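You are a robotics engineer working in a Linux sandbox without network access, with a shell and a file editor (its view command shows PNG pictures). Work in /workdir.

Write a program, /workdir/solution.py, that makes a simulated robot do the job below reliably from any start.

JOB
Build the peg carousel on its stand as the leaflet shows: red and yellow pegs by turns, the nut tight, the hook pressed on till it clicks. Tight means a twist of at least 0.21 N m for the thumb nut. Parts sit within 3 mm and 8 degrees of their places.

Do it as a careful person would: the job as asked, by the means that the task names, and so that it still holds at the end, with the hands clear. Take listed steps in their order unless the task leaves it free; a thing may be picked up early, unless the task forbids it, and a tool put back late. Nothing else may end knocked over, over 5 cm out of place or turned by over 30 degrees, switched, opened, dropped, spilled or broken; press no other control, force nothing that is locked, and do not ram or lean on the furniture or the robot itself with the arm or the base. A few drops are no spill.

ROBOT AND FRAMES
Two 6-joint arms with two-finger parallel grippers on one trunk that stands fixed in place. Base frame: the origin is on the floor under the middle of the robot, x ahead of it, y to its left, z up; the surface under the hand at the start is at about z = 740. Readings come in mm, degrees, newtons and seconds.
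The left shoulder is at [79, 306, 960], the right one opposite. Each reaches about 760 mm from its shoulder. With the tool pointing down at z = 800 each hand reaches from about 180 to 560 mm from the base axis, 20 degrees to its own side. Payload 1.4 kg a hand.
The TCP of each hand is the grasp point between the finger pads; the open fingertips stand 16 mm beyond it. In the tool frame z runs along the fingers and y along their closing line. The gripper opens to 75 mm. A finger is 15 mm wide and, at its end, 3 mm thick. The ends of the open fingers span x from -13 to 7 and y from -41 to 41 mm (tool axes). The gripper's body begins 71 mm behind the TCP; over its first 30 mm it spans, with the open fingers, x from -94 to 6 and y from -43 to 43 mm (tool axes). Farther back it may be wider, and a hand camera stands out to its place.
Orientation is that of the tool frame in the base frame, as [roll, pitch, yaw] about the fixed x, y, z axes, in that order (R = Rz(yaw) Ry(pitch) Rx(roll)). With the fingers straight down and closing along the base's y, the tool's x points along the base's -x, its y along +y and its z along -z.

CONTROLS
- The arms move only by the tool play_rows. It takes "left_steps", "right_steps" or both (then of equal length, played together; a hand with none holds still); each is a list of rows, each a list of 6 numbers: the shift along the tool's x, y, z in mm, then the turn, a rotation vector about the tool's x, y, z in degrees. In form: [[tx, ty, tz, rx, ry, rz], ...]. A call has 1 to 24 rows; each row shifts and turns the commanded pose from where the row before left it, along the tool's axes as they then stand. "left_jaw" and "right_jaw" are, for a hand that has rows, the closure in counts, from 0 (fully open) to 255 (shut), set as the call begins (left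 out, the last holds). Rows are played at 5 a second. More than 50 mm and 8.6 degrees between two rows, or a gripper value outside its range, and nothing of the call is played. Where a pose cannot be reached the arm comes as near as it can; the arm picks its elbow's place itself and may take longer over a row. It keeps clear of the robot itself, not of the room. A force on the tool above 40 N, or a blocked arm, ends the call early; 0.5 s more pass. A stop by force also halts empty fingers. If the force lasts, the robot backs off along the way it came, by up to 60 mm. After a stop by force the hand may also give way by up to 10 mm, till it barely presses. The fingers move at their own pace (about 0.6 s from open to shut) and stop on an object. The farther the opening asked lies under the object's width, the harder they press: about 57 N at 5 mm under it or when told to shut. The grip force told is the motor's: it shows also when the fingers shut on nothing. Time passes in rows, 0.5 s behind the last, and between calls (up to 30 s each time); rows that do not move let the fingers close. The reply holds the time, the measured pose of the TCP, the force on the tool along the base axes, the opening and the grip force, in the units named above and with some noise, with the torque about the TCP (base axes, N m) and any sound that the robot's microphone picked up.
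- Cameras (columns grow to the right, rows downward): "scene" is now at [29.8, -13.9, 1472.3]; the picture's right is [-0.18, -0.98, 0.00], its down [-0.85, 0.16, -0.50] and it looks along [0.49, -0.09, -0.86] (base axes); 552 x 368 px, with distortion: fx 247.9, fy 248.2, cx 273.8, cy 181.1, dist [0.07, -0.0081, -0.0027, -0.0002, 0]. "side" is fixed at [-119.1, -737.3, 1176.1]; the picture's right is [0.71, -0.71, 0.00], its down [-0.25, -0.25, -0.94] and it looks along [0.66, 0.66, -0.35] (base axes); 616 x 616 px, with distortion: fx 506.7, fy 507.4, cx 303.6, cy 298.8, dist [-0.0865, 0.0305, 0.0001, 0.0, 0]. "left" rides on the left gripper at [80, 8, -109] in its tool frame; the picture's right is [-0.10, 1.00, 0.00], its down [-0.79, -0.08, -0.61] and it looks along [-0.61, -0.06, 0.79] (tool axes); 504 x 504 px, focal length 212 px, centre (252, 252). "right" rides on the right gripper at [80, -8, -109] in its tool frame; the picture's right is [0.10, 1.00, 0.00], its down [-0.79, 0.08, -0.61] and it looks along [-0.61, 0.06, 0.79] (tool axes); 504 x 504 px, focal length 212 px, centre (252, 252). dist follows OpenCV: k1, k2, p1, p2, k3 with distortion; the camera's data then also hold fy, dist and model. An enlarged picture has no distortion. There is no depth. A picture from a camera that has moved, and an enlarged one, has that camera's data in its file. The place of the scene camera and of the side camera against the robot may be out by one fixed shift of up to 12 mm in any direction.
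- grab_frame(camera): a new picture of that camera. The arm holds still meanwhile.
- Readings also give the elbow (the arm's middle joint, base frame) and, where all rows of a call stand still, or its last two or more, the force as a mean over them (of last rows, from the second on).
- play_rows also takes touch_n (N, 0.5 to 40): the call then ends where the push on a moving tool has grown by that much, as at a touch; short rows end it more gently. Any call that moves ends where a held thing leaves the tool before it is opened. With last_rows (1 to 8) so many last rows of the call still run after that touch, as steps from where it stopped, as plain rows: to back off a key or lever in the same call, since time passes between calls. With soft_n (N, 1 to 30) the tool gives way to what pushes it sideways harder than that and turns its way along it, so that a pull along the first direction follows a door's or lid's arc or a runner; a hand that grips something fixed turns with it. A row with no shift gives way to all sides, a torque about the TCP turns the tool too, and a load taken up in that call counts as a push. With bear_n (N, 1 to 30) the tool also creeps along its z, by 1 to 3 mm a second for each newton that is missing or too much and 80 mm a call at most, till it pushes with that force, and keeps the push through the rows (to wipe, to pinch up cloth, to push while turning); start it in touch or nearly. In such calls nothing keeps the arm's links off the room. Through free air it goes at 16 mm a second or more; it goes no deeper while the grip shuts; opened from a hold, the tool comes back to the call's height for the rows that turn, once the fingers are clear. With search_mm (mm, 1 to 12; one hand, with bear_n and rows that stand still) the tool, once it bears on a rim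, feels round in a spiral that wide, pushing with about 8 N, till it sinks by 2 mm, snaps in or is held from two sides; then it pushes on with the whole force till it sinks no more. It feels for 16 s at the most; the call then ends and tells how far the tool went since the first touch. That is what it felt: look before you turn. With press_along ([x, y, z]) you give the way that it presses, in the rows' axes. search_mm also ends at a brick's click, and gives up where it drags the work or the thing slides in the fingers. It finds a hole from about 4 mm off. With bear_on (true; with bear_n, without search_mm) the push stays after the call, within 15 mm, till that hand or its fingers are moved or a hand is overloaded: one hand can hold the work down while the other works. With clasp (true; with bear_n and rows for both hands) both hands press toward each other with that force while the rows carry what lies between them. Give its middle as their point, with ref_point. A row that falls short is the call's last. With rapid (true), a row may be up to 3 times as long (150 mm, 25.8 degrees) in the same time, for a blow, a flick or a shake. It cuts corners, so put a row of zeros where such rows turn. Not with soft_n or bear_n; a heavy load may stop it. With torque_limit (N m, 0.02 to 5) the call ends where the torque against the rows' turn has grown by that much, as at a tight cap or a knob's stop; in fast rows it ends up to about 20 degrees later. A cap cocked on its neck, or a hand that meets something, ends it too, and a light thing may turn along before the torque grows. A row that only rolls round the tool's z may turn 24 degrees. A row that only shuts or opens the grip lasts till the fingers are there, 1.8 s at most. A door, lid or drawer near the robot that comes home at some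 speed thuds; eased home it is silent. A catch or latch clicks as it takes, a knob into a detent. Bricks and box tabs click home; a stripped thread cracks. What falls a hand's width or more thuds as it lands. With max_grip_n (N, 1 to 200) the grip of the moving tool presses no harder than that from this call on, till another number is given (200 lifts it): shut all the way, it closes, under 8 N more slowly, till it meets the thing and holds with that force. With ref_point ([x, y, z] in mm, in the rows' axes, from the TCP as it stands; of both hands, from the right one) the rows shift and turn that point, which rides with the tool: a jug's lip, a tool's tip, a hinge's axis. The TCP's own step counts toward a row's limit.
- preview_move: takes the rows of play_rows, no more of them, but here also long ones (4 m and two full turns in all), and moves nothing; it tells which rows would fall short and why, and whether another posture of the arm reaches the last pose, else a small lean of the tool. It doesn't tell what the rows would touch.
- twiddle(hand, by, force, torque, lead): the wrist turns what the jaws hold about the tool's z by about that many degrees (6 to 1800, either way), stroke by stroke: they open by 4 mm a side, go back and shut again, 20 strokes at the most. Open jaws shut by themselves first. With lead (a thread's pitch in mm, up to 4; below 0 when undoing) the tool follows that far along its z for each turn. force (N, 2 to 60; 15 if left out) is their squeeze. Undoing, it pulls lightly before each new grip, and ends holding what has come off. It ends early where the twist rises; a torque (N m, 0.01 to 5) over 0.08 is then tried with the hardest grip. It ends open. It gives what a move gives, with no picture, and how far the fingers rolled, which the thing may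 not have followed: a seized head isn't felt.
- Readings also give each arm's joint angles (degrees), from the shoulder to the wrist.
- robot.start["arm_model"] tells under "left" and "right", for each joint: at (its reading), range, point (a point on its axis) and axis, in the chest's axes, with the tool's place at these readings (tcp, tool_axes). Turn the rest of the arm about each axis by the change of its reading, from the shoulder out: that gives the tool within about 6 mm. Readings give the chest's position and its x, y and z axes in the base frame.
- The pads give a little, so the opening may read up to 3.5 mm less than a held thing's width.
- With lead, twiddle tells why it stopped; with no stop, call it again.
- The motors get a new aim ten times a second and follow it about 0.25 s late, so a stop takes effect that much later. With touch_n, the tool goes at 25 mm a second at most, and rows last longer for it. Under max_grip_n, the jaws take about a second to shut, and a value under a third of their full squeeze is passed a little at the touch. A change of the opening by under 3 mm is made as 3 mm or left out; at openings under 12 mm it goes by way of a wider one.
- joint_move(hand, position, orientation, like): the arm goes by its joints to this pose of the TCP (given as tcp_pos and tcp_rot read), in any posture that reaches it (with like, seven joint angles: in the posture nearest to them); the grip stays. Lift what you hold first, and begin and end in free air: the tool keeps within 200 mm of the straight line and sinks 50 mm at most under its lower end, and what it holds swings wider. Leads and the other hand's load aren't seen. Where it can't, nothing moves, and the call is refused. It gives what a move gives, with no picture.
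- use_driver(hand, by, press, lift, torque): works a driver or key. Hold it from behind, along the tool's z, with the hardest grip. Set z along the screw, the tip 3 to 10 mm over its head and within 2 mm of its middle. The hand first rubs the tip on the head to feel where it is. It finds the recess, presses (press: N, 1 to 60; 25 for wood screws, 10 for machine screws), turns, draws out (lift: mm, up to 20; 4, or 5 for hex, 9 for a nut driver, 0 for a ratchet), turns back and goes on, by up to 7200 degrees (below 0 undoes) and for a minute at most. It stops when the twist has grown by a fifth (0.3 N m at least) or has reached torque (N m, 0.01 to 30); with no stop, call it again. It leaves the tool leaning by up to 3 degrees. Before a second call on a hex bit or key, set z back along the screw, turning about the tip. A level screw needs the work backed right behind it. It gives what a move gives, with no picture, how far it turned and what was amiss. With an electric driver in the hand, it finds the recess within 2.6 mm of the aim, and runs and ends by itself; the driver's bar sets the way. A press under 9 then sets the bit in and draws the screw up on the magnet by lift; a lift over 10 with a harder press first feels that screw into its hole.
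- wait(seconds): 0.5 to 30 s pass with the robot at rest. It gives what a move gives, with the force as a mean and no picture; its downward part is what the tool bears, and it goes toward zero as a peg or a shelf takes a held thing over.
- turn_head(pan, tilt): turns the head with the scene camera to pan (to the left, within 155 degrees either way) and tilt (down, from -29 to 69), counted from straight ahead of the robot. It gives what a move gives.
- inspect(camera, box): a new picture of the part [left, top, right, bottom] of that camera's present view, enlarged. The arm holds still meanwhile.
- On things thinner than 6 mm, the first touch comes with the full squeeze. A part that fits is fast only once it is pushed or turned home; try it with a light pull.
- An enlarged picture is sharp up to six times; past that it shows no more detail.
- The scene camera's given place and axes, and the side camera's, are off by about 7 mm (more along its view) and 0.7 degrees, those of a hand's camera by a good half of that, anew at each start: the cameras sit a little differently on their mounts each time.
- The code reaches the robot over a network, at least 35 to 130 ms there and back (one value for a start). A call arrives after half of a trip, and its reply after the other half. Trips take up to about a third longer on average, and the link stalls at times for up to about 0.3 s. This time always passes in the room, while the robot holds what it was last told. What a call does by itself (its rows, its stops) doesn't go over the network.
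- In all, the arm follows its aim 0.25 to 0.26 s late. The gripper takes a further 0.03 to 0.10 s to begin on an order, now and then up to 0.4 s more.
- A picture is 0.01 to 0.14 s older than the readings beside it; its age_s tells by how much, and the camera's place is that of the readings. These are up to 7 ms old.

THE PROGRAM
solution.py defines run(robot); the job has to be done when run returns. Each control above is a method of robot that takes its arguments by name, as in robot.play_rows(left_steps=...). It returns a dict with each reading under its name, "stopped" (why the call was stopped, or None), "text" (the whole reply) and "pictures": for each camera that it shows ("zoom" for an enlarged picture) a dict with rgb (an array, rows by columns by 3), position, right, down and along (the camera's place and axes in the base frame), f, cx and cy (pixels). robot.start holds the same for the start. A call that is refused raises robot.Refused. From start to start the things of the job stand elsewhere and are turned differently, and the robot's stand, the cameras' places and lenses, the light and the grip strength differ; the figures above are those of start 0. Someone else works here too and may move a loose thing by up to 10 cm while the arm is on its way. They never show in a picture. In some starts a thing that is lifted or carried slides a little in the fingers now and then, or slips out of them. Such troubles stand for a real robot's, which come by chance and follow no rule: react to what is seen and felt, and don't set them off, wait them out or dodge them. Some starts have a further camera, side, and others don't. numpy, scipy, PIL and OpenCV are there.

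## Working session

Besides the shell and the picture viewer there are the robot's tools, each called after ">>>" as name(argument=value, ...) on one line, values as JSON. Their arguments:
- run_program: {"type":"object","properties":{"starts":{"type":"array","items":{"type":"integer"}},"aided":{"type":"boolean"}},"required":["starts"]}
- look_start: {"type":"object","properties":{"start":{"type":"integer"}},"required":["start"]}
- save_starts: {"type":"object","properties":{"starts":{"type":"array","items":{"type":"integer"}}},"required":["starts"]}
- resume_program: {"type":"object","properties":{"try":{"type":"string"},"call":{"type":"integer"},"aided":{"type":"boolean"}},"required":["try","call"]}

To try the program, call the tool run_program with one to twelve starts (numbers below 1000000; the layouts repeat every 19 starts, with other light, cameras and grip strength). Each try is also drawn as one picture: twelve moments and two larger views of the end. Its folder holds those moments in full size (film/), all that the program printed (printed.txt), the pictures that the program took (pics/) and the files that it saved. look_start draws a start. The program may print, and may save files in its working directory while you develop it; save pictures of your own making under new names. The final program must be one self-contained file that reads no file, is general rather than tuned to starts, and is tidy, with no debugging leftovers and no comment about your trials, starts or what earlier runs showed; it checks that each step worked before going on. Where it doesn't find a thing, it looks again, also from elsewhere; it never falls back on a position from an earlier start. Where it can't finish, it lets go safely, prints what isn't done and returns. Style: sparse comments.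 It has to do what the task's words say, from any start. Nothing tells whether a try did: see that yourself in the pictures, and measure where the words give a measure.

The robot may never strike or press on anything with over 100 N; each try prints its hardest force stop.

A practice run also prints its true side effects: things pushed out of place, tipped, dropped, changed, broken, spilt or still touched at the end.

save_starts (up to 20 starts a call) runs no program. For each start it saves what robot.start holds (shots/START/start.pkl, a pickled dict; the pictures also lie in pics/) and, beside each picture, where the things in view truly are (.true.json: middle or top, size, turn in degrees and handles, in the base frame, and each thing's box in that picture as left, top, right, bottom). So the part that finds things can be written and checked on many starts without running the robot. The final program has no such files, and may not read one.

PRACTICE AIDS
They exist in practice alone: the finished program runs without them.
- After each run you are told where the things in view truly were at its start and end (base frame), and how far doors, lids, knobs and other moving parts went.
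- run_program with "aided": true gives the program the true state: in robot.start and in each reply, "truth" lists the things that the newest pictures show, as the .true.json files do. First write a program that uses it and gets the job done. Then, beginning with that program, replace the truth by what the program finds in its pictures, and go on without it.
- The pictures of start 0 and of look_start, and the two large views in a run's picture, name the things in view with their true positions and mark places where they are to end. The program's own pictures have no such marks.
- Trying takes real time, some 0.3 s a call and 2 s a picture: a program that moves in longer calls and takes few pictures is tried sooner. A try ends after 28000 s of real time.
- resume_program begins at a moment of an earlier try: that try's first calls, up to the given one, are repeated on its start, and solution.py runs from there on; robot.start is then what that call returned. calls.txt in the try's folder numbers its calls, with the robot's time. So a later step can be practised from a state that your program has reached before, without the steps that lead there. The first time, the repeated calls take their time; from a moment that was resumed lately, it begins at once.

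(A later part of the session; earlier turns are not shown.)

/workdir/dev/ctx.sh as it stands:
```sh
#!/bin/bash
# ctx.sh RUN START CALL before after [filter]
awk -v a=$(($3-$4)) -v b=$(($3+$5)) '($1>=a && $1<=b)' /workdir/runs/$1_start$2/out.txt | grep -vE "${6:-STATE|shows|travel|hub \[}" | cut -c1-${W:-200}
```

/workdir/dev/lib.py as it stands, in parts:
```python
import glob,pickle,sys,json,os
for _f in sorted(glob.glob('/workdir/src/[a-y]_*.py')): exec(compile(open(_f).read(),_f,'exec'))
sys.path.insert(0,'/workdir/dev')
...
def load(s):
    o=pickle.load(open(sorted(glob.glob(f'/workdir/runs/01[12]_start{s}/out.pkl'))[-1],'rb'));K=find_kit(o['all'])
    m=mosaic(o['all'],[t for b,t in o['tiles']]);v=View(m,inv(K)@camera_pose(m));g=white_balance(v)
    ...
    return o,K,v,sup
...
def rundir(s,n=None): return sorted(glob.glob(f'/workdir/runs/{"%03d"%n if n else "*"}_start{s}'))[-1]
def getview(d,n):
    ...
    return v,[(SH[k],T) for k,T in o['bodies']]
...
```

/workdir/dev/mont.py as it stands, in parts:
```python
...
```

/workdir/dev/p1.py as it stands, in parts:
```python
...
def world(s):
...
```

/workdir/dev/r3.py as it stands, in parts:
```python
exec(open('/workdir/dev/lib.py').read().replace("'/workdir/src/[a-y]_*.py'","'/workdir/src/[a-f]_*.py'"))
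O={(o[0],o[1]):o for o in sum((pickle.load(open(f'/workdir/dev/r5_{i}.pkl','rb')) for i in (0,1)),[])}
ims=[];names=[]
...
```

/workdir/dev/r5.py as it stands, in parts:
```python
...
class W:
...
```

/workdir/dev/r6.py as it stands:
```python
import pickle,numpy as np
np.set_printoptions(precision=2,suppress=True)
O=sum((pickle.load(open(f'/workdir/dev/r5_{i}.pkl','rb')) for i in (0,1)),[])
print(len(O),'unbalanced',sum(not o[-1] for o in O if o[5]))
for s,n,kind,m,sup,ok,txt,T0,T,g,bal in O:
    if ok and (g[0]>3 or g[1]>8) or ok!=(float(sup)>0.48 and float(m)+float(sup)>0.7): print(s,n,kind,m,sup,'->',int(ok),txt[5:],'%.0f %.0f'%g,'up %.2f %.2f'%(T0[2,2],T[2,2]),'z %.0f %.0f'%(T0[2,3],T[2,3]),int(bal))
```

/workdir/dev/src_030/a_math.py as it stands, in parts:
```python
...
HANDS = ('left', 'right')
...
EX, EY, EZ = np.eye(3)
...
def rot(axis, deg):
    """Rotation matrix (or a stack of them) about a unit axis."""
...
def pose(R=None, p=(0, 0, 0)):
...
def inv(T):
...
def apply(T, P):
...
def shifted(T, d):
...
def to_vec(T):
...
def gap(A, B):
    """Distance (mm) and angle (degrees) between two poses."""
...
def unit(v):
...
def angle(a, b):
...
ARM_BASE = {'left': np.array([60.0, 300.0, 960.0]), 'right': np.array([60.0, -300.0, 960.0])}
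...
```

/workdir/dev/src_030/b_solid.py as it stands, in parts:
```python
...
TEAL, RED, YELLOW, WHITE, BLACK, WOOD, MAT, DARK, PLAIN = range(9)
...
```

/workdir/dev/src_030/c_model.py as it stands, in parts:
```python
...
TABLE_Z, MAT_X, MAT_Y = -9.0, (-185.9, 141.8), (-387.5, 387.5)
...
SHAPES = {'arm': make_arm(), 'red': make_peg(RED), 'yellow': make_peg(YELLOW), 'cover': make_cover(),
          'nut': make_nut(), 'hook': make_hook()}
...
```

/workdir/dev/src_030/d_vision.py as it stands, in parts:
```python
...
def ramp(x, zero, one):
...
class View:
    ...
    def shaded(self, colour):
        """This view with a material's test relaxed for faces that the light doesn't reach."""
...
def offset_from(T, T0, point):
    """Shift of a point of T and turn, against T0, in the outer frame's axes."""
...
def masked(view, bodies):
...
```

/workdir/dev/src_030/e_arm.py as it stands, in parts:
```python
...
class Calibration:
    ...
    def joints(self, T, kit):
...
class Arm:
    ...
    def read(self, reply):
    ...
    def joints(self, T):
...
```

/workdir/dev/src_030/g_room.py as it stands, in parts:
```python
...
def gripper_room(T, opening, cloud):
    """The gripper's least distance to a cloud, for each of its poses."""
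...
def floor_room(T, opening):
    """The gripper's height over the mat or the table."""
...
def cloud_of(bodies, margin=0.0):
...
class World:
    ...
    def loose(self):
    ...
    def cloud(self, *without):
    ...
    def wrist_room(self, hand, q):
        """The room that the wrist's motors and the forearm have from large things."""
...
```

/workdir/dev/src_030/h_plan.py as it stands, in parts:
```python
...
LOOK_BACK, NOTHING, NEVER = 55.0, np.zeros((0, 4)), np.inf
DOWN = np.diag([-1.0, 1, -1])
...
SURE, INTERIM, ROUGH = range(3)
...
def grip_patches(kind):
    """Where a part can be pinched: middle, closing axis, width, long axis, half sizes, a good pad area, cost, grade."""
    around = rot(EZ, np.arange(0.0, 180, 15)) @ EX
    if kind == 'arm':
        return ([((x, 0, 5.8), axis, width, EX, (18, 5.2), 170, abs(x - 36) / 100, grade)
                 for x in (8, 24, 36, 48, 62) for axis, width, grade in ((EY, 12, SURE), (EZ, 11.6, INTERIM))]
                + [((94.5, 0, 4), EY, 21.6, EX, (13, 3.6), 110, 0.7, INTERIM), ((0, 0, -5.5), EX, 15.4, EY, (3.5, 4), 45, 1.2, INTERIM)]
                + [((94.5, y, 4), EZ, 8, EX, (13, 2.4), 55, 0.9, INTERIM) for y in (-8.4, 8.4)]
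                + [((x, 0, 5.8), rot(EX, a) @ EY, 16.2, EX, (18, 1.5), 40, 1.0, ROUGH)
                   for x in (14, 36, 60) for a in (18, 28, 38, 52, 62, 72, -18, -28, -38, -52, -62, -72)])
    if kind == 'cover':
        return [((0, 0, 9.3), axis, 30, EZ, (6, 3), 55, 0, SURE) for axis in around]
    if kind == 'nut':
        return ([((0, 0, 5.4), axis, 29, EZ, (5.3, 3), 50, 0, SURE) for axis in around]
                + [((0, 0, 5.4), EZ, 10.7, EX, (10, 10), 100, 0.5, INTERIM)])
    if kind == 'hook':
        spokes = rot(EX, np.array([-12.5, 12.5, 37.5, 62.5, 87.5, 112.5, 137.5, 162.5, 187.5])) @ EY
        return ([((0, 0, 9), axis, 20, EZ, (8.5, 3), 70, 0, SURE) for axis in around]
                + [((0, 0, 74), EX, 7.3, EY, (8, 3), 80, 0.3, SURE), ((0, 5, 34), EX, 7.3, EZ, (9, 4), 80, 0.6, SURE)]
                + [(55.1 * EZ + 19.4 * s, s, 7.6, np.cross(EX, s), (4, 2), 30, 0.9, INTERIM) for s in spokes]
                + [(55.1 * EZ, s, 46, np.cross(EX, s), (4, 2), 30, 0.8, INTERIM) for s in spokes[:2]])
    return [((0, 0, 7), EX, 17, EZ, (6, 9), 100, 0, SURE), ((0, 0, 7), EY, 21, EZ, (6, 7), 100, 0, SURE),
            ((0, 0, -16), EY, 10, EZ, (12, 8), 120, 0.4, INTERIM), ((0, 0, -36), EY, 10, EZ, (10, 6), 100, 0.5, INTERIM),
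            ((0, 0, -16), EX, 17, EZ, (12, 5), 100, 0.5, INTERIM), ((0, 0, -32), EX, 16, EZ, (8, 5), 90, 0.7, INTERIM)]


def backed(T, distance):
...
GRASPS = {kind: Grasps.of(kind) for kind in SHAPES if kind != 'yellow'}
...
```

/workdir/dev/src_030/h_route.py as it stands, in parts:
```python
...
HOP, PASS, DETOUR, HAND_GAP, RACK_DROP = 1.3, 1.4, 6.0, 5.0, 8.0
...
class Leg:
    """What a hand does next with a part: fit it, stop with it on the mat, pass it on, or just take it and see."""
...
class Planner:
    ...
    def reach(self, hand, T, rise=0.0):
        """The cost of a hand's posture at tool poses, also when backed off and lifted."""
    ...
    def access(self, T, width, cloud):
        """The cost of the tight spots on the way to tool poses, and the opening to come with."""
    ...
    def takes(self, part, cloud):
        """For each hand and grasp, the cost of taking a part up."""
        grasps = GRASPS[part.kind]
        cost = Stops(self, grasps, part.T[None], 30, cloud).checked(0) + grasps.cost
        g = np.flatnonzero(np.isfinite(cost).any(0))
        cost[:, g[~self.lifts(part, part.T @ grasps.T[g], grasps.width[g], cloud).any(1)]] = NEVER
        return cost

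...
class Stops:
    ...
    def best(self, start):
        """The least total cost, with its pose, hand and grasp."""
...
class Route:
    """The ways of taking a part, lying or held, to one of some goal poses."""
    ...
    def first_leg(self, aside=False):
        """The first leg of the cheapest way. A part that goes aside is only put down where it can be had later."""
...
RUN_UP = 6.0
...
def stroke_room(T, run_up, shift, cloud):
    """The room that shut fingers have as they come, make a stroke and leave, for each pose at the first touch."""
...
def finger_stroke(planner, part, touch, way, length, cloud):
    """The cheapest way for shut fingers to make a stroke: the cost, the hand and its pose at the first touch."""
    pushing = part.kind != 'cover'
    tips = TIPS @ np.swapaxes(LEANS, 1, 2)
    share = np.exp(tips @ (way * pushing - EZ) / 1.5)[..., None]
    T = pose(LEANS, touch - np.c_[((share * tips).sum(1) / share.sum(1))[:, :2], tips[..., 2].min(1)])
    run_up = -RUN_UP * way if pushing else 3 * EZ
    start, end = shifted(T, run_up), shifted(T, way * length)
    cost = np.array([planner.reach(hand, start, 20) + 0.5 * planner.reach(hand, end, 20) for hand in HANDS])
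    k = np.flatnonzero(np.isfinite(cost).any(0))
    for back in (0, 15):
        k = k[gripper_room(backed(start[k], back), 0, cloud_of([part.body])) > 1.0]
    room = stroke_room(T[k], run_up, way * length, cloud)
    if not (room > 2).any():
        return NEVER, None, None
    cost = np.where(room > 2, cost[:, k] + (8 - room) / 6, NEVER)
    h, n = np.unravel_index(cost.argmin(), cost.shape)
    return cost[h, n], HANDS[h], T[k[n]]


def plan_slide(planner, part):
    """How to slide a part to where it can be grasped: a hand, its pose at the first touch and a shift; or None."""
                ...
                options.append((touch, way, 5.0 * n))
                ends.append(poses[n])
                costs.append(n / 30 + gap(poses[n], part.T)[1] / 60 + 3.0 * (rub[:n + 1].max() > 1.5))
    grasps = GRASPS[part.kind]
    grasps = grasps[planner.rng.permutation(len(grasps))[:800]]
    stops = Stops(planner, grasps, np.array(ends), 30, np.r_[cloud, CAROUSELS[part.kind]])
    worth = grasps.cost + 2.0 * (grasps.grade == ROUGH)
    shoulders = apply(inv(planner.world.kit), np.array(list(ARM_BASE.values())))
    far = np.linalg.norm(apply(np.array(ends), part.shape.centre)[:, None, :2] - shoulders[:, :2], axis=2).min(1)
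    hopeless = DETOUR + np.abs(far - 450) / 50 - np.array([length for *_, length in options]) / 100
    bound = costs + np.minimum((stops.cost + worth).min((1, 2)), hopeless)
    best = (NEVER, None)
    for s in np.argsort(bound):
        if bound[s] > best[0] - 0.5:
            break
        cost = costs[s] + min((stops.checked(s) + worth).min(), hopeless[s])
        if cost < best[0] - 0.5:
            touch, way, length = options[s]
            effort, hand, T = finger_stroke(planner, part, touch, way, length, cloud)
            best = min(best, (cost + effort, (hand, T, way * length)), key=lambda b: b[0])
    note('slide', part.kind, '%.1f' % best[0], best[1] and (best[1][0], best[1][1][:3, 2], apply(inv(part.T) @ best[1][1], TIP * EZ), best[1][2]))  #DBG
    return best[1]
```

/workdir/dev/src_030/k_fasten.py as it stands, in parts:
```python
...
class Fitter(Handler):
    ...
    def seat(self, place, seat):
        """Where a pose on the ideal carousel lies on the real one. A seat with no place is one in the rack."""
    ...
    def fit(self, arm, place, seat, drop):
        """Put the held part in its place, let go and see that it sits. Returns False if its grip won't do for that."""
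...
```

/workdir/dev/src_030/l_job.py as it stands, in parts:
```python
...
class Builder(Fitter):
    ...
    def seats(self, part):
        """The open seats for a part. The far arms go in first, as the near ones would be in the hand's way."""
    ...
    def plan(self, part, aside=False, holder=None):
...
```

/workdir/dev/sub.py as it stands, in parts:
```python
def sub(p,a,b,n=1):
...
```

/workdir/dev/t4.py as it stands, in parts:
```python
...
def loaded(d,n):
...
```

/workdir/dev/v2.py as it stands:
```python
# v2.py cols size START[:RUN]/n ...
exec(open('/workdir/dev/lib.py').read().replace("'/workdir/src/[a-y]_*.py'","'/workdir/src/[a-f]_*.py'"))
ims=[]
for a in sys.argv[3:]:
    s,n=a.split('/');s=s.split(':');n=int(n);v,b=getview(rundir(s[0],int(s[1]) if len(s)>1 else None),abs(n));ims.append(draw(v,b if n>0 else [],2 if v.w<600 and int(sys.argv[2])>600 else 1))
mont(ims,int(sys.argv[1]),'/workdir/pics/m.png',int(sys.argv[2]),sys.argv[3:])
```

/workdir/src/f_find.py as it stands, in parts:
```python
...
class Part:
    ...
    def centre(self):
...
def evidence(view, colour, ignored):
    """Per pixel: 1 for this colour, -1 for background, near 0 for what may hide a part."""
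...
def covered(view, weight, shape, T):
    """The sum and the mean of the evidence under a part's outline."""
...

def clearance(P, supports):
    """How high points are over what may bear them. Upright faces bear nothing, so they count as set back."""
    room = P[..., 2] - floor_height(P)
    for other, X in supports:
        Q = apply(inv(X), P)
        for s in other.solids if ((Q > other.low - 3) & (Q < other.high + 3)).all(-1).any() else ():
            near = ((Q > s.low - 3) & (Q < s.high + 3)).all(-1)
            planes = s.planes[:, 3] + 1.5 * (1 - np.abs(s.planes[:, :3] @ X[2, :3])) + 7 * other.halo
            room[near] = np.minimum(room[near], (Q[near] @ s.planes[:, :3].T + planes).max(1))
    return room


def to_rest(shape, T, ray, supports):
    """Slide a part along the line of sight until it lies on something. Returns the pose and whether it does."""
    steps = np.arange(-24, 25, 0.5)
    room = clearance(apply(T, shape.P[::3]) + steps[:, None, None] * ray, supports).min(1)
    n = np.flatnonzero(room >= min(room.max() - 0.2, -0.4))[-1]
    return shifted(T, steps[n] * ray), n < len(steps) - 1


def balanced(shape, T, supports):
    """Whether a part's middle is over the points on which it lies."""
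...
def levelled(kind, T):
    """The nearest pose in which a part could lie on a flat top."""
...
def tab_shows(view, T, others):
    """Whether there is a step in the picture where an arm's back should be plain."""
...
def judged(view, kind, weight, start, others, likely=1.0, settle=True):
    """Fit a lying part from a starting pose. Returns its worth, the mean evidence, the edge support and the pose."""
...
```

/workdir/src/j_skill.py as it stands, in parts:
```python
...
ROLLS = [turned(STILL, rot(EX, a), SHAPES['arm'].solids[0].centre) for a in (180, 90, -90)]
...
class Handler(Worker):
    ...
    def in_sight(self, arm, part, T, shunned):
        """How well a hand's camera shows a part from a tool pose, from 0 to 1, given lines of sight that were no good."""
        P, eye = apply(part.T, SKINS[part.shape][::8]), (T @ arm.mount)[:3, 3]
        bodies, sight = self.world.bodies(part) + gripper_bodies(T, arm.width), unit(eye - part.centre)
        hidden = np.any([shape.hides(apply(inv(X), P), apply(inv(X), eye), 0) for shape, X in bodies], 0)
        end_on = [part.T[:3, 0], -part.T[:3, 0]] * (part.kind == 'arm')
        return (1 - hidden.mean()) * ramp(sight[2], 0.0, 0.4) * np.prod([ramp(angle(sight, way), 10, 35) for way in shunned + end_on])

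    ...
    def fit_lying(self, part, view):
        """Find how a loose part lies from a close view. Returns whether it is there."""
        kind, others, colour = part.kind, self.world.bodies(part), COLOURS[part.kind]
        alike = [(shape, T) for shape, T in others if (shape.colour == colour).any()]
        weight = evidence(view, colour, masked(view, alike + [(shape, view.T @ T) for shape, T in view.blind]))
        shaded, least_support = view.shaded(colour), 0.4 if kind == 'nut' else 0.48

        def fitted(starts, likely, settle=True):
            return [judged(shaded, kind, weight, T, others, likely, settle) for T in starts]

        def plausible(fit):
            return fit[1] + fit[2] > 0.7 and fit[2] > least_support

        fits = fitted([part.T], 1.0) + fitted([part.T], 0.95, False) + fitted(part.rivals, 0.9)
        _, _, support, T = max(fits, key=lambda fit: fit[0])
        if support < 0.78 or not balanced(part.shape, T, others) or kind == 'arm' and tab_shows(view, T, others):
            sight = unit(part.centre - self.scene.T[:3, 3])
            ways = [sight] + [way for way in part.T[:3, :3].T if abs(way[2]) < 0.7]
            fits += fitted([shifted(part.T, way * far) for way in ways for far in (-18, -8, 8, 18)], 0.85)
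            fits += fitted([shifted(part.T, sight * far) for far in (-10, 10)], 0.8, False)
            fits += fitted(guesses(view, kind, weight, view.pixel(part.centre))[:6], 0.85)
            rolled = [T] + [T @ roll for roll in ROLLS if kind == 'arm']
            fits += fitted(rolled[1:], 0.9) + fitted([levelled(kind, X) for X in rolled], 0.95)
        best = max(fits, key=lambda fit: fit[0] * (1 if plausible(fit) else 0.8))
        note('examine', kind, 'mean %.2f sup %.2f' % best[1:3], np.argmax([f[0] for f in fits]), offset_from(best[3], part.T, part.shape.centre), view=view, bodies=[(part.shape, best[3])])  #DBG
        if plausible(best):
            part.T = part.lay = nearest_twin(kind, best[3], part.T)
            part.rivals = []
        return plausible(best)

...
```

View /workdir/pics/m.png

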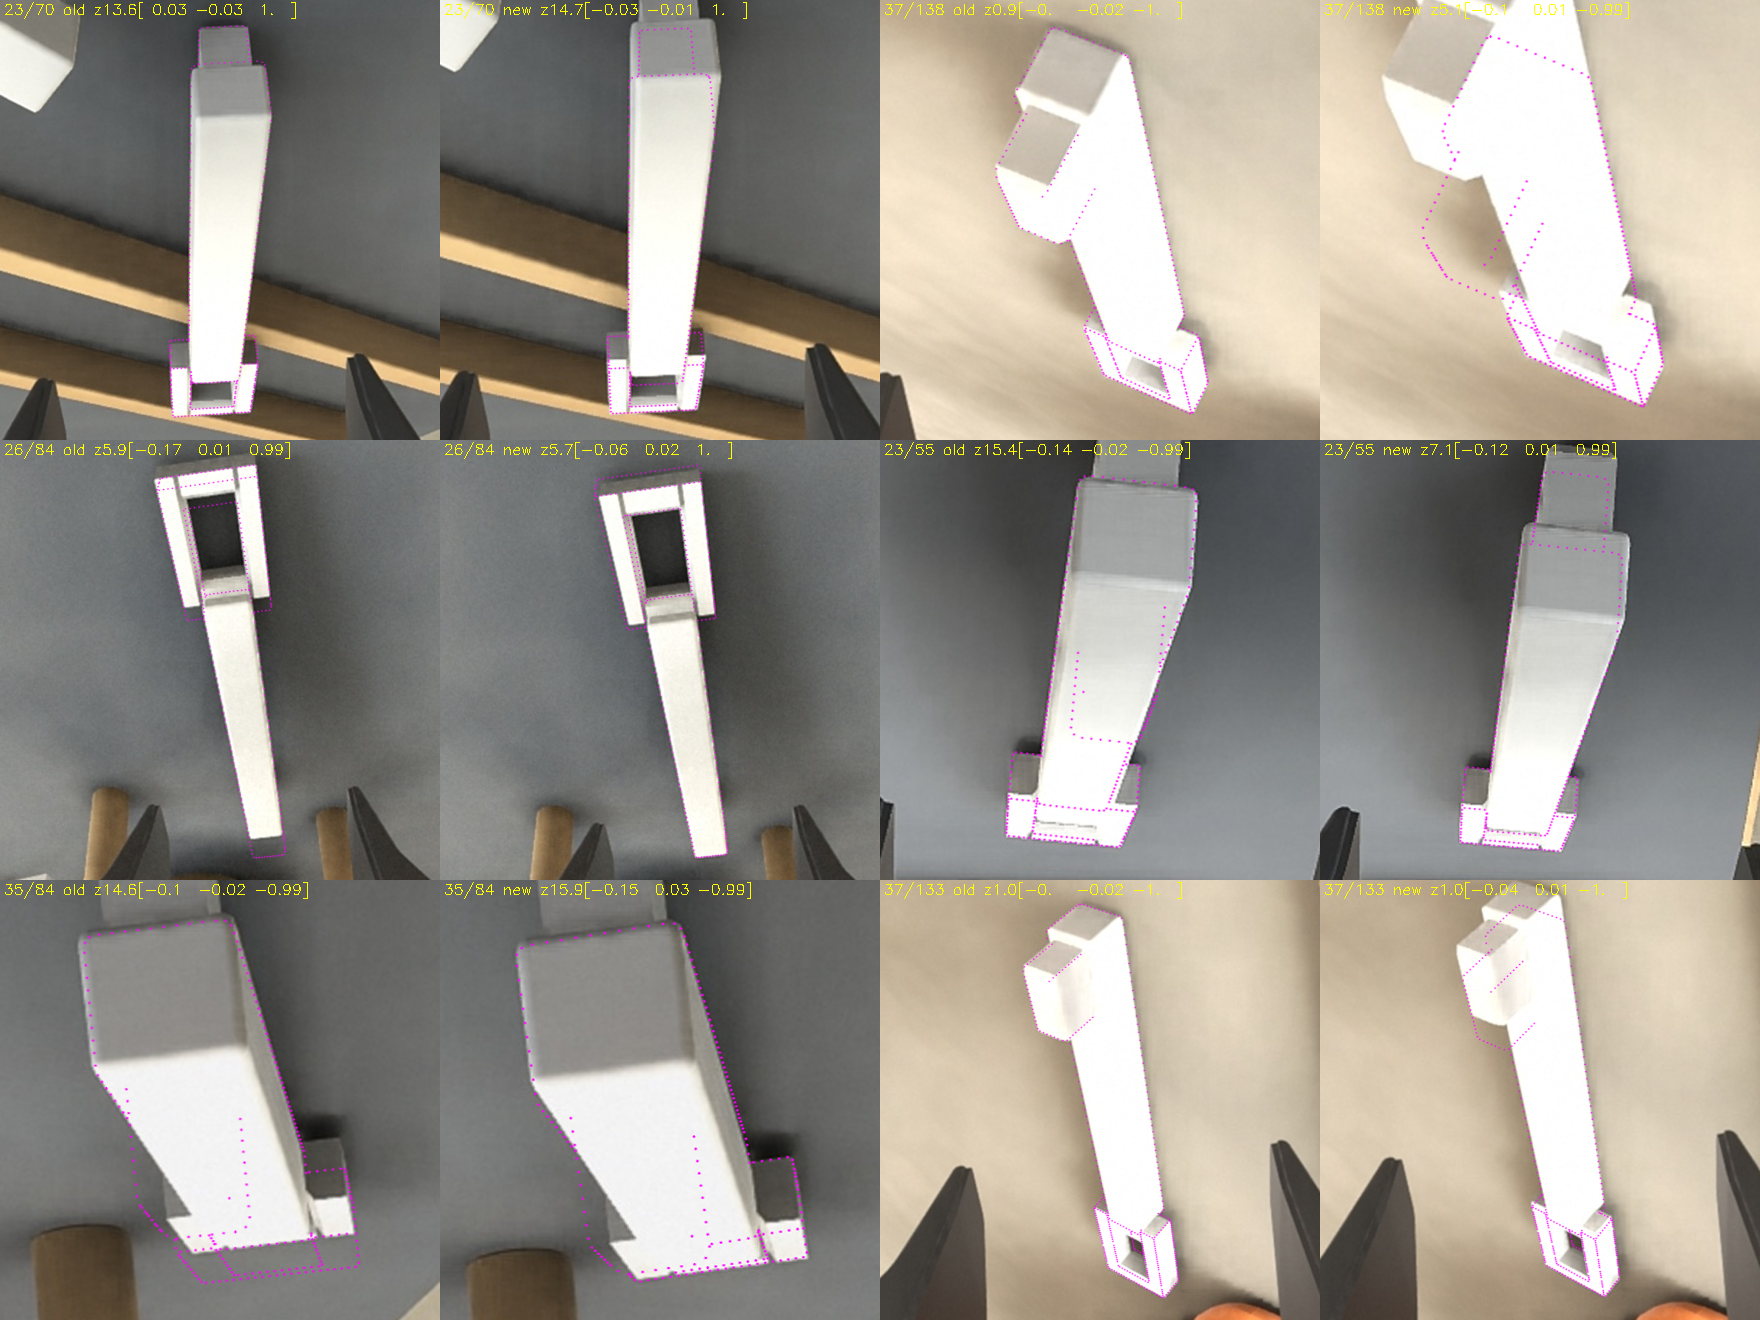

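```bash
cd /workdir; export OMP_NUM_THREADS=1; cat > dev/e1.py <<'E'
exec(open('/workdir/dev/sub.py').read())
f='src/f_find.py'
sub(f,'''def clearance(P, supports):
    """How high points are over what may bear them. Upright faces bear nothing, so they count as set back."""
''','''def clearance(P, supports, slack=0.0):
    """How high points are over what may bear them, with upright faces set back by some slack."""
''')
sub(f,"s.planes[:, 3] + 1.5 * (1","s.planes[:, 3] + slack * (1")
sub(f,"* ray, supports).min(1)","* ray, supports, 1.5 * (shape is SHAPES['arm'])).min(1)")
f='src/j_skill.py'
sub(f,"ramp(angle(sight, way), 10, 35)","ramp(angle(sight, way), 15, 45)")
sub(f,'''        def plausible(fit):
            return fit[1] + fit[2] > 0.7 and fit[2] > least_support

''','''        def plausible(fit):
            return fit[1] + fit[2] > 0.7 and fit[2] > least_support

        def rank(fit):
            return fit[0] * (0.2 + fit[2]) * (1 if plausible(fit) else 0.8)

''')
sub(f,"_, _, support, T = max(fits, key=lambda fit: fit[0])\n        if support < 0.78 or","_, _, support, T = max(fits, key=rank)\n        if support < 0.78 or")
sub(f,"best = max(fits, key=lambda fit: fit[0] * (1 if plausible(fit) else 0.8))","best = max(fits, key=rank)")
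sub(f,"np.argmax([f[0] for f in fits]), offset_from(best[3]","np.argmax([rank(f) for f in fits]), offset_from(best[3]")
E
python dev/e1.py; time (python dev/r5.py 0 & python dev/r5.py 1; wait); python dev/r6.py | grep -v '^26 1[0-6]' | head -50;  python dev/r6.py | grep -c '^26 1[0-6].* -[01]'
```

```text
362 unbalanced 12
20 108 arm 0.83 0.71 -> 1 0.90 sup 0.73 7 3 up 0.99 0.99 z 6 0 1
23 55 arm 0.33 0.56 -> 1 0.23 sup 0.69 10 179 up -0.99 0.99 z 23 13 1
23 70 arm 0.67 0.82 -> 1 0.83 sup 0.66 8 4 up 1.00 1.00 z 11 16 0
23 96 arm 0.84 0.85 -> 1 0.87 sup 0.89 12 180 up -0.99 0.99 z 23 12 1
23 163 arm 0.44 0.71 -> 1 0.32 sup 0.74 5 2 up 1.00 0.99 z 9 11 1
23 176 arm 0.72 0.79 -> 1 0.73 sup 0.87 6 3 up 0.99 0.99 z 19 13 1
26 30 arm 0.37 0.48 -> 1 0.36 sup 0.67 3 178 up 0.98 -0.99 z 22 24 0
26 84 arm 0.71 0.70 -> 1 0.74 sup 0.62 7 6 up 0.99 1.00 z 14 8 0
26 97 arm 0.80 0.89 -> 1 0.87 sup 0.84 2 180 up 1.00 -1.00 z 13 13 1
28 53 arm 0.24 0.63 -> 1 0.20 sup 0.66 11 180 up -0.99 0.99 z 23 12 1
28 72 arm 0.93 0.81 -> 1 0.93 sup 0.84 3 177 up 1.00 -1.00 z 20 23 1
28 90 arm 0.85 0.80 -> 1 0.85 sup 0.85 5 177 up 1.00 -1.00 z 7 12 1
35 43 arm 0.46 0.70 -> 1 0.59 sup 0.66 11 8 up 0.96 0.99 z 26 18 1
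35 84 arm 0.24 0.39 -> 1 0.31 sup 0.58 10 4 up -0.99 -0.99 z 20 24 0
24 75 arm 0.77 0.77 -> 1 0.72 sup 0.88 4 4 up 1.00 1.00 z 9 14 1
27 84 arm 0.25 0.47 -> 1 0.20 sup 0.65 12 2 up -0.99 -0.99 z 22 24 0
27 176 arm 0.35 0.50 -> 1 0.70 sup 0.71 122 155 up -0.00 1.00 z 10 55 0
27 194 arm 0.26 0.57 -> 0 0.23 sup 0.32 7 12 up 0.99 0.99 z 11 12 1
27 206 arm 0.84 0.08 -> 1 0.94 sup 0.72 250 129 up 0.00 1.00 z 16 62 0
37 133 arm 0.77 0.80 -> 1 0.84 sup 0.63 5 3 up -1.00 -1.00 z 2 3 1
37 138 arm 0.59 0.76 -> 1 0.78 sup 0.53 14 7 up -1.00 -0.99 z 2 11 1
37 154 arm 0.53 0.36 -> 1 0.56 sup 0.69 94 177 up 0.02 -1.00 z -2 2 1
37 157 arm 0.62 0.33 -> 1 0.49 sup 0.51 65 168 up -0.07 -1.00 z -1 5 1
37 239 arm 0.33 0.23 -> 1 0.59 sup 0.65 90 174 up -0.04 -1.00 z -3 2 1
37 242 arm 0.61 0.37 -> 1 0.48 sup 0.51 63 167 up -0.05 -1.00 z -0 4 1
18
real	4m7.057s
user	6m43.878s
sys	0m0.512s
```

```bash
cd /workdir; export OMP_NUM_THREADS=1; cat > dev/r7.py <<'E'
exec(open('/workdir/dev/lib.py').read().replace("'/workdir/src/[a-y]_*.py'","'/workdir/src/[a-f]_*.py'"))
O={(o[0],o[1]):o for o in sum((pickle.load(open(f'/workdir/dev/r5_{i}.pkl','rb')) for i in (0,1)),[])}
sh=SHAPES['arm']
for a in sys.argv[1:]:
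    s,n=a.split('/');v,b=getview(rundir(s,30),int(n));o=O[s,int(n)]
    near=min([x for x in v.world if x[0] is sh],key=lambda x:np.linalg.norm(apply(x[1],sh.centre)-apply(o[7],sh.centre)))
    others=[x for x in v.world if x is not near]
    alike=[(s,T) for s,T in others if (s.colour==WHITE).any()]
    weight=evidence(v,WHITE,masked(v,alike+[(s,v.T@T) for s,T in v.blind]));shd=v.shaded(WHITE)
    print(a,'angle',angle(unit(v.T[:3,3]-apply(o[7],sh.centre)),o[7][:3,0]).round(),'start',offset_from(near[1],o[7],sh.centre))
    for k in (7,8):
        w,m,s,T=judged(shd,'arm',weight,o[k],others);print('  ',k,'%.0f %.0f m%.2f s%.2f'%(w,w*(.2+s),m,s),covered(v,weight,sh,T)[0],balanced(sh,T,others),tab_shows(v,T,others),np.round(gap(T,o[k]),1))
E
python dev/r7.py 23/70 37/133 37/138 26/84 26/30 35/43 35/84
```

```text
23/70 angle 147.0 start [-2.54 -2.26  2.22  5.99  2.09  4.52]
   7 17873 18273 m0.67 s0.82 12672.78 True False [0.4 0.2]
   8 16082 13824 m0.80 s0.66 13264.045 True False [2.1 1.6]
37/133 angle 134.0 start [ -4.29   1.19  -2.7   48.92 171.49  -6.87]
   7 18170 18211 m0.77 s0.80 16642.46 True False [0.1 0.1]
   8 18040 18033 m0.77 s0.80 16633.615 True False [4.7 2.9]
37/138 angle 156.0 start [ -3.52  -0.07  -2.64  82.06 157.35  -5.61]
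   7 14774 14289 m0.60 s0.77 14230.127 True False [0.2 0.2]
   8 10752 7799 m0.78 s0.53 12964.326 True False [0.6 0.2]
26/84 angle 57.0 start [ 3.9   0.    1.44  2.46 -1.64 -0.37]
   7 6901 5731 m0.75 s0.63 10701.489 False True [6.7 2.2]
   8 11919 9620 m0.72 s0.61 10739.15 False False [0.9 0.8]
26/30 angle 166.0 start [-2.06  1.04 -5.57  6.01  1.33 -0.23]
   7 4787 3171 m0.38 s0.46 5509.104 False False [1.6 0.8]
   8 4446 3854 m0.36 s0.67 5381.1846 False False [0.1 0. ]
35/43 angle 42.0 start [ 0.38 -2.01 -0.41  2.92 -2.79 -3.18]
   7 4918 4446 m0.46 s0.70 7174.4736 False True [1.1 1.9]
   8 9720 8493 m0.60 s0.67 8246.274 True False [0.1 1.3]
35/84 angle 169.0 start [  -2.59    7.11   -7.84   49.96 -171.84  -18.99]
   7 2798 1560 m0.23 s0.36 3929.1904 True False [0.7 0.4]
   8 3911 3028 m0.32 s0.57 5018.589 False False [1.3 1.3]
```

```bash
cd /workdir; export OMP_NUM_THREADS=1; cat > dev/e1.py <<'E'
exec(open('/workdir/dev/sub.py').read())
f='src/j_skill.py'
sub(f,'''        best = max(fits, key=rank)
''','''            T = max(fits, key=rank)[3]
            fits += fitted([shifted(X, X[:3, 0] * far) for X in (T, levelled(kind, T)) for far in range(-12, 13, 6)], 0.92)
        best = max(fits, key=rank)
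''')
E
python dev/e1.py; cat > dev/q2.py <<'E'
exec(open('/workdir/dev/t4.py').read().split("if __name__")[0])
d=rundir('37',30)
print(sorted(os.path.basename(f)[5:9] for f in glob.glob(d+'/state*'))[:14])
w=loaded(d,381);P=w.planner;P.failed={h:[] for h in HANDS}
p=[p for p in w.world.loose() if p.kind=='arm'][0]
print(p.centre,p.T[:3,:3].T, 'kit',w.rig.kit[:3,3],[apply(inv(w.rig.kit),b) for b in ARM_BASE.values()])
print([ (s.low.round(),s.high.round()) for s in w.world.clutter])
p.T=levelled('arm',p.T if p.T[2,2]<-.5 else p.T@ROLLS[0]); p.T[2,3]+=TABLE_Z-apply(p.T,p.shape.corners)[:,2].min()
print(p.centre,p.T[:3,:3].T)
G=GRASPS['arm'];T=p.T@G.T;cloud=w.world.cloud(p)
arm=w.arms['left']
q,m=arm.joints(T);ok=(m>2)&(T[:,2,2]<-.15);print('reach',ok.sum(),'best',m.max())
ok2=ok&(arm.joints(backed(T,55))[1]>2)&(arm.joints(shifted(T,30*EZ))[1]>2);print('back/rise',ok2.sum())
ok3=ok2&(floor_room(T,G.width+9)>0.1);print('floor',ok3.sum(),'without rise',(ok&(floor_room(T,G.width+9)>0.1)).sum())
k=np.flatnonzero(ok3)
if len(k):
  print('wrist',w.world.wrist_room('left',q[k]).round()[:20],'grip',gripper_room(T[k],G.width[k],cloud).round()[:20],G.width[k][:20],P.access(T[k],G.width[k],cloud)[0][:20])
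print('least tilt reachable',np.degrees(np.arccos(-T[ok,2,2].min())))
E
python dev/q2.py
```

```text
['0039', '0060', '0096', '0152', '0202', '0229', '0272', '0314', '0375', '0381', '0407', '0412', '0437', '0442']
[183.75 343.39   1.47] [[-0.07  1.    0.  ]
 [ 1.    0.07 -0.01]
 [-0.01 -0.   -1.  ]] kit [511.86 -53.76 741.88] [array([-450.75,  355.18,  218.12]), array([-452.64, -244.82,  218.12])]
[(array([ 169., -252.,   -9.]), array([383., 204., 261.])), (array([100., 420.,  -9.]), array([324., 591., 101.])), (array([-613., -385.,  -42.]), array([-355.,  496.,  153.]))]
[183.75 343.39   2.  ] [[-0.07  1.    0.  ]
 [ 1.    0.07 -0.  ]
 [-0.   -0.   -1.  ]]
reach 847 best 35.54113103527757
back/rise 809
floor 0 without rise 0
least tilt reachable 27.999999999999197
```

```bash
cd /workdir; export OMP_NUM_THREADS=1; cat >> dev/q2.py <<'E'
tab=G.width==15.4
print('tab grasps',tab.sum(),'tilts',np.unique(np.degrees(np.arccos(-T[tab,2,2])).round()),'reach',(tab&ok).sum(), 'margins',m[tab].round())
for wd in np.unique(G.width): k=ok&(G.width==wd); print(wd,k.sum(),floor_room(T[k],G.width[k]+9).max(initial=-99).round(1))
for tilt in (20,25,30,35,40,45,50,60):
  print(tilt,[arm.joints(pose(rot(EY,-tilt)@DOWN@rot(EZ,r),p.centre+[0,-49,10]))[1].round() for r in (0,45,90,135,180,-135,-90,-45)])
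E
python dev/q2.py | tail -16; sed -n 60,89p src/c_model.py
```

```text
least tilt reachable 27.999999999999197
tab grasps 27 tilts [ 0.  7.  8. 15. 22. 23. 30. 38. 45. 53. 60. 68.] reach 0 margins [-102. -136. -168. -200. -231. -262. -295. -326. -199. -230. -260. -293. -393. -370. -345. -318. -289. -258. -226. -193. -159. -125.  -92.  -60.  -56.  -56.  -61.]
8.0 0 -99.0
11.6 0 -99.0
12.0 0 -99.0
15.4 0 -99.0
16.2 847 -2.8
21.6 0 -99.0
20 [np.float64(-80.0), np.float64(-71.0), np.float64(-44.0), np.float64(-13.0), np.float64(-60.0), np.float64(-18.0), np.float64(-36.0), np.float64(-66.0)]
25 [np.float64(-59.0), np.float64(-51.0), np.float64(-24.0), np.float64(-13.0), np.float64(-60.0), np.float64(-18.0), np.float64(-16.0), np.float64(-45.0)]
30 [np.float64(-38.0), np.float64(-31.0), np.float64(6.0), np.float64(-13.0), np.float64(-60.0), np.float64(-18.0), np.float64(16.0), np.float64(-25.0)]
35 [np.float64(-18.0), np.float64(-6.0), np.float64(23.0), np.float64(-13.0), np.float64(-61.0), np.float64(-17.0), np.float64(29.0), np.float64(6.0)]
40 [np.float64(14.0), np.float64(19.0), np.float64(32.0), np.float64(-13.0), np.float64(-61.0), np.float64(-17.0), np.float64(29.0), np.float64(24.0)]
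45 [np.float64(28.0), np.float64(31.0), np.float64(32.0), np.float64(-14.0), np.float64(-61.0), np.float64(-17.0), np.float64(29.0), np.float64(35.0)]
50 [np.float64(38.0), np.float64(40.0), np.float64(31.0), np.float64(-14.0), np.float64(-61.0), np.float64(-17.0), np.float64(29.0), np.float64(43.0)]
60 [np.float64(50.0), np.float64(49.0), np.float64(30.0), np.float64(-15.0), np.float64(-62.0), np.float64(-17.0), np.float64(29.0), np.float64(50.0)]
    path = np.r_[[[0, 22.5], [0, 29.3]], np.c_[19.8 * np.cos(a), 55.1 + 19.8 * np.sin(a)]]
    return Shape([Solid(lathe([(10, 0), (10, 17.5), (5, 22.5)]), TEAL)] + wire(path, 3.65, TEAL),
                 [(circle(5.4, 0)[::-1], PLAIN)], step=1)


STAND, HUB = make_stand(), make_hub()
SHAPES = {'arm': make_arm(), 'red': make_peg(RED), 'yellow': make_peg(YELLOW), 'cover': make_cover(),
          'nut': make_nut(), 'hook': make_hook()}


# ---------------------------------------------------------------- the gripper (tool frame)

def make_finger(side):
    """One finger with its pad at y = 0."""
    rows = [(TIP, 7, -5, 0, 2.8), (-11, 6.7, -28, 0.4, 7.8), (-41, 6.5, -64, 5, 20.5)]
    rings = [rectangle((a, b), (side * c, side * d), z) for z, a, b, c, d in rows]
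    rings.append(block((6.5, -94), (side * 5, side * 25), (-49, -62)))
    return Shape([Solid(np.r_[a, b], DARK, drawn=n < 2) for n, (a, b) in enumerate(zip(rings, rings[1:]))], halo=1.5)


TIP = 15.6
FINGERS = {side: make_finger(side) for side in (-1, 1)}
PALM = Shape([Solid(block((-90, 7), (-43, 43), (-86, -59)), DARK),
              Solid(lathe([(32, -215), (32, -86)], 12, at=(-44, 0)), DARK)], halo=1.5)
CAMERA = Shape([Solid(block((-13, 13), (-21, 21), (-28, 0)) @ rot(EY, -37.6).T + [80, 0, -109], DARK),
                Solid(np.r_[block((-20, -10), (-14, 14), (-135, -105)), block((85, 95), (-14, 14), (-140, -118))], DARK)], halo=3)


def gripper_bodies(T, width):
    return [(PALM, T)] + [(FINGERS[s], T @ pose(None, [0, s * width / 2, 0])) for s in (-1, 1)]
```

```bash
cd /workdir; export OMP_NUM_THREADS=1; cat > dev/e1.py <<'E'
exec(open('/workdir/dev/sub.py').read())
f='src/h_plan.py'
sub(f,'''                + [((94.5, 0, 4), EY, 21.6, EX, (13, 3.6), 110, 0.7, INTERIM), ((0, 0, -5.5), EX, 15.4, EY, (3.5, 4), 45, 1.2, INTERIM)]
''','''                + [((94.5, 0, 4), EY, 21.6, EX, (13, 3.6), 110, 0.7, INTERIM), ((0, 0, -5.5), EY, 7.8, EX, (7, 4), 70, 1.0, INTERIM)]
                + [((0, 0, z), EX, 15.4, EY, (3.5, 9.8 + z), 42, 1.2, INTERIM) for z in (-5.5, -7.2)]
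''')
f='src/h_route.py'
sub(f,'''    run_up = -RUN_UP * way if pushing else 3 * EZ
    start, end = shifted(T, run_up), shifted(T, way * length)
    cost = np.array([planner.reach(hand, start, 20) + 0.5 * planner.reach(hand, end, 20) for hand in HANDS])
    k = np.flatnonzero(np.isfinite(cost).any(0))
    for back in (0, 15):
        k = k[gripper_room(backed(start[k], back), 0, cloud_of([part.body])) > 1.0]
    room = stroke_room(T[k], run_up, way * length, cloud)
    if not (room > 2).any():
        return NEVER, None, None
    cost = np.where(room > 2, cost[:, k] + (8 - room) / 6, NEVER)
''','''    run_up, own, early = -RUN_UP * way if pushing else 3 * EZ, cloud_of([part.body]), np.zeros(len(T))
    # Fingers that reach over a part meet it with their flanks, before their tips would.
    for _ in range(4 * pushing):
        early += 3 * (gripper_room(shifted(T, run_up - early[:, None] * way), 0, own) < 2.5)
    T = shifted(T, -early[:, None] * way)
    start, end = shifted(T, run_up), shifted(T, way * length)
    cost = np.array([planner.reach(hand, start, 20) + 0.5 * planner.reach(hand, end, 20) for hand in HANDS]) + early / 10
    k = np.flatnonzero(np.isfinite(cost).any(0))
    for back in (0, 15):
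        k = k[gripper_room(backed(start[k], back), 0, own) > 1.0]
    room = stroke_room(T[k], run_up, way * length, cloud)
    if not (room > 2).any():
        return NEVER, None, None
    cost = np.where(room > 2, cost[:, k] + (8 - room) / 6, NEVER)
''')
sub(f,'''    grasps = GRASPS[part.kind]
    grasps = grasps[planner.rng.permutation''','''    if not ends:
        return None
    grasps = GRASPS[part.kind]
    grasps = grasps[planner.rng.permutation''')
sub(f,'''    far = np.linalg.norm(apply(np.array(ends), part.shape.centre)[:, None, :2] - shoulders[:, :2], axis=2).min(1)
    hopeless = DETOUR + np.abs(far - 450) / 50 - np.array([length for *_, length in options]) / 100
''','''    awkward = np.abs(np.linalg.norm(apply(np.array([part.T] + ends), part.shape.centre)[:, None, :2] - shoulders[:, :2], axis=2).min(1) - 450)
    hopeless = DETOUR + awkward[1:] / 50 - np.array([length for *_, length in options]) / 100
    hopeless[awkward[1:] > max(awkward[0], 90)] = NEVER
''')
sub(f,"        if bound[s] > best[0] - 0.5:\n","        if bound[s] >= best[0] - 0.5:\n")
E
python dev/e1.py; cat > dev/q2.py <<'E'
exec(open('/workdir/dev/t4.py').read().split("if __name__")[0])
d=rundir('37',30)
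w=loaded(d,381);P=w.planner;P.failed={h:[] for h in HANDS}
p=[p for p in w.world.loose() if p.kind=='arm'][0]
p.T=levelled('arm',p.T if p.T[2,2]<-.5 else p.T@ROLLS[0]); p.T[2,3]+=TABLE_Z-apply(p.T,p.shape.corners)[:,2].min()
G=GRASPS['arm'];print(len(G))
for dx in (0,30,60):
  T0=p.T;p.T=p.lay=shifted(T0,dx*EX)
  c=P.takes(p,w.world.cloud(p));h,g=np.unravel_index(c.argmin(),c.shape);print(dx,c.min(),G.width[g],(p.T@G.T[g])[:3,2])
  w.plan(p);t=time.time();plan_slide(P,p);print(time.time()-t);p.T=T0
E
python dev/q2.py
```

```text
9925
0 1.7084809123614462 15.4 [ 0.71  0.05 -0.71]
plan arm [184. 343.   2.]  left pass 3.9 cpu 0.4
slide arm 10.8 ('left', array([ 0.56,  0.56, -0.62]), array([86.79, 18.07,  2.33]), array([-18.48,   7.65,   0.  ]))
18.47870397567749
30 3.297330397281948 15.4 [ 0.71  0.05 -0.71]
plan arm [214. 343.   2.]  left pass 5.5 cpu 0.5
slide arm 12.0 ('left', array([ 0.68,  0.39, -0.62]), array([59.83, 18.83,  4.43]), array([-32.34, -13.39,   0.  ]))
30.19759702682495
60 inf 12.0 [-0.07  1.    0.  ]
plan arm [244. 343.   2.]  left take inf cpu 0.0
slide arm 12.0 ('left', array([ 0.79,  0.  , -0.62]), array([-18.13,  -3.36,   6.89]), array([ 0., 20.,  0.]))
43.1313738822937
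```

```bash
cd /workdir; export OMP_NUM_THREADS=1; cat > dev/q3.py <<'E'
exec(open('/workdir/dev/t4.py').read().split("if __name__")[0])
d=rundir('33',30)
print(sorted(os.path.basename(f)[5:9] for f in glob.glob(d+'/state*'))[:14])
w=loaded(d,104);P=w.planner
print([p.place for p in w.world.parts if p.place])
for p in w.world.loose():
  if p.kind=='arm':
    goals=np.array([w.seat(*s) for s in w.seats(p)]);r=Route(P,p,goals);u=r.unsure;r.unsure=Leg()
    t=time.time();l=r.first_leg();print(p.centre.round(),p.T[2,:3],'start',r.start.min(1).round(1),'unsure %.1f'%u.cost,l.action,l.hand,'%.1f'%l.cost,'end',r.end and r.end.best(np.zeros(r.start.shape)+r.grasps.cost)[::2],'%.1fs'%(time.time()-t))
E
python dev/q3.py; W=150 dev/ctx.sh 030 33 104 0 60 'STATE|shows|hub \[|look|travel|in sight' | head -30
```

```text
['0037', '0057', '0104', '0126', '0145', '0164', '0185', '0204', '0223', '0244', '0266', '0287', '0306', '0325']
[('arm', 30)]
[-63. 312.  14.] [-0.19  0.05  0.98] start [0.4 inf] unsure 4.6 stop left 8.0 end (np.float64(inf), np.int64(0)) 2.6s
[  1. 266.  16.] [0.03 0.02 1.  ] start [0.6 inf] unsure 5.1 stop left 8.1 end (np.float64(inf), np.int64(0)) 2.0s
[ 47. 266.  16.] [ 0.03 -0.    1.  ] start [inf inf] unsure 5.0 take left inf end None 0.0s
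[149. 224.   9.] [ 0.06  0.99 -0.11] start [inf inf] unsure inf take left inf end None 0.0s
[  6. 126.   7.] [-0.11 -0.01  0.99] start [0.2 inf] unsure 4.7 stop left 7.8 end (np.float64(inf), np.int64(0)) 0.9s
104 199s anchor 0.69 [ 0.36  0.27  0.01  0.01 -0.    0.09] ('0.77 1.0', array([0.51, 0.38, 0.52])) ('0.61 1.0', array([0.33, 0.54, 0.56])) 
104 199s sits ('arm', 30) 0.62 [ 0.06 -0.3  -0.54  2.31  1.24  0.41]  [v032] [v033]
104 199s plan arm [  6. 126.   7.]  left take 4.7 cpu 1.4 
104 199s plan arm [-63. 312.  14.]  left take 4.6 cpu 4.1 
104 199s plan arm [  1. 266.  16.]  left take 5.1 cpu 3.2 
104 199s plan arm [ 47. 266.  16.]  left take 5.0 cpu 0.6 
104 199s plan arm [149. 224.   9.]  left take inf cpu 0.0 
110 229s examine arm mean 0.87 sup 0.92 0 [ 1.88  1.2  -1.83 -0.51  2.37  0.32]  [v035]
114 235s at 0.2 [ 0.04  0.01 -0.13  0.16  0.19 -0.12] [ 0.6 -1.   0.8] 
115 235s refit arm [ 0.92  0.   93.  ] [ 0.25  0.56 -0.54  0.4   0.06  0.21]  [v036]
117 239s grip width 11.5 of 16.2 [-3.73  0.52 -2.49 -0.05  0.72 -0.53] 
118 240s lift [-1.36  0.21 -3.4  -0.02  0.24 -0.06] [-0.4  0.5 -2.4] 
119 241s lift [-0.5   0.01 -1.3   0.01  0.31 -0.05] [ 2.8 -1.2 -2. ] 
120 241s held arm ['0.84', '0.49'] [  1.37  -3.44   0.35 -18.94   0.59  -2.65] 0.84 1.0  [v037]
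120 241s plan arm held  left stop 7.7 cpu 0.7 
123 246s held arm ['0.85'] [ 0.13 -0.19  0.14 -0.67  0.16 -0.05] 0.85 1.0  [v039]
126 252s plan arm [-142.  122.    7.]  left take 4.6 cpu 4.9 
126 252s plan arm [  6. 126.   7.]  left take 4.7 cpu 1.5 
126 252s plan arm [  1. 266.  16.]  left take 5.0 cpu 2.7 
126 252s plan arm [ 47. 266.  16.]  left take 5.0 cpu 0.5 
126 252s plan arm [149. 224.   9.]  left take inf cpu 0.0 
130 269s examine arm mean 0.80 sup 0.89 0 [-0.88  1.96 -0.18  0.45  1.    0.26]  [v041]
133 274s at 0.8 [ 0.12 -0.4   0.63  0.28 -0.11  0.01] [-1.8  1.   1.7] 
134 274s refit arm [ 0.76  0.   93.  ] [ 0.21 -0.14 -0.09 -0.19 -0.4  -0.13]  [v042]
136 277s grip width 11.1 of 16.2 [ 2.59 -2.37 -0.58 -0.14  0.12  0.12] 
137 278s lift [-0.59  0.03 -0.36 -0.17  0.03 -0.03] [-1.8  1.3 -2.8] 
138 280s lift [-0.05  0.61 -0.21  0.16 -0.04  0.03] [ 0.  -1.4 -2.3] 
139 280s held arm ['0.81', '0.52'] [  0.45  -3.08   1.15 -18.08   1.18  -2.41] 0.81 1.0  [v043]
139 280s plan arm held  left stop 7.9 cpu 0.7 
142 283s held arm ['0.79'] [-0.04 -0.13  0.41 -0.17  0.35  0.13] 0.79 1.0  [v045]
```

```bash
cd /workdir; export OMP_NUM_THREADS=1; cat > dev/q3.py <<'E'
exec(open('/workdir/dev/t4.py').read().split("if __name__")[0])
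d=rundir('33',30)
w=loaded(d,104);P=w.planner
print(w.rig.kit[:3,3],to_vec(w.rig.kit)[3:],[(s.low.round(),s.high.round()) for s in w.world.clutter],{h:len(f) for h,f in P.failed.items()})
p=[p for p in w.world.loose() if p.kind=='arm'][0];print([s[0] for s in w.seats(p)])
X=w.seat(*w.seats(p)[0]);G=GRASPS['arm'];G=G[G.grade==SURE];T=X@G.T;cloud=w.world.cloud(p)
for h,arm in w.arms.items():
  q,m=arm.joints(T);ok=(m>2)&(T[:,2,2]<-.15);print(h,'reach',ok.sum(),'best',m.max())
  ok=ok&(arm.joints(backed(T,55))[1]>2)&(arm.joints(shifted(T,22*EZ))[1]>2);print(' back/rise',ok.sum())
  k=np.flatnonzero(ok)
  if len(k):
    print(' wrist',np.sort(w.world.wrist_room(h,q[k]))[::-1][:5].round(),'grip',np.sort(gripper_room(T[k],G.width[k],cloud))[::-1][:5].round(),'access',np.sort(P.access(T[k],G.width[k],cloud)[0])[:5],np.unique(T[k,:3,2].round(2),axis=0)[:12])
E
python dev/q3.py; python dev/v2.py 1 1000 33:30/1
```

```text
[558.95 -67.35 755.29] [ 0.    0.   -0.09] [(array([ 187., -132.,   -9.]), array([357., 311., 261.])), (array([100., 420.,  -9.]), array([330., 591., 101.])), (array([-660., -374.,  -55.]), array([-403.,  507.,  140.]))] {'left': 0, 'right': 0}
[('arm', 330)]
left reach 81 best 58.193696811985944
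 back/rise 80
 wrist [155. 154. 153. 152. 151.] grip [ 1.  0.  0. -0. -0.] access [inf inf inf inf inf] [[ 0.61 -0.35 -0.71]
 [ 0.69 -0.4  -0.61]
 [ 0.75 -0.43 -0.5 ]
 [ 0.8  -0.46 -0.38]
 [ 0.84 -0.48 -0.26]]
right reach 94 best 36.880581900401324
 back/rise 88
 wrist [157. 157. 156. 154. 154.] grip [1. 0. 0. 0. 0.] access [inf inf inf inf inf] [[ 0.61 -0.35 -0.71]
 [ 0.69 -0.4  -0.61]
 [ 0.75 -0.43 -0.5 ]
 [ 0.8  -0.46 -0.38]
 [ 0.84 -0.48 -0.26]]
```

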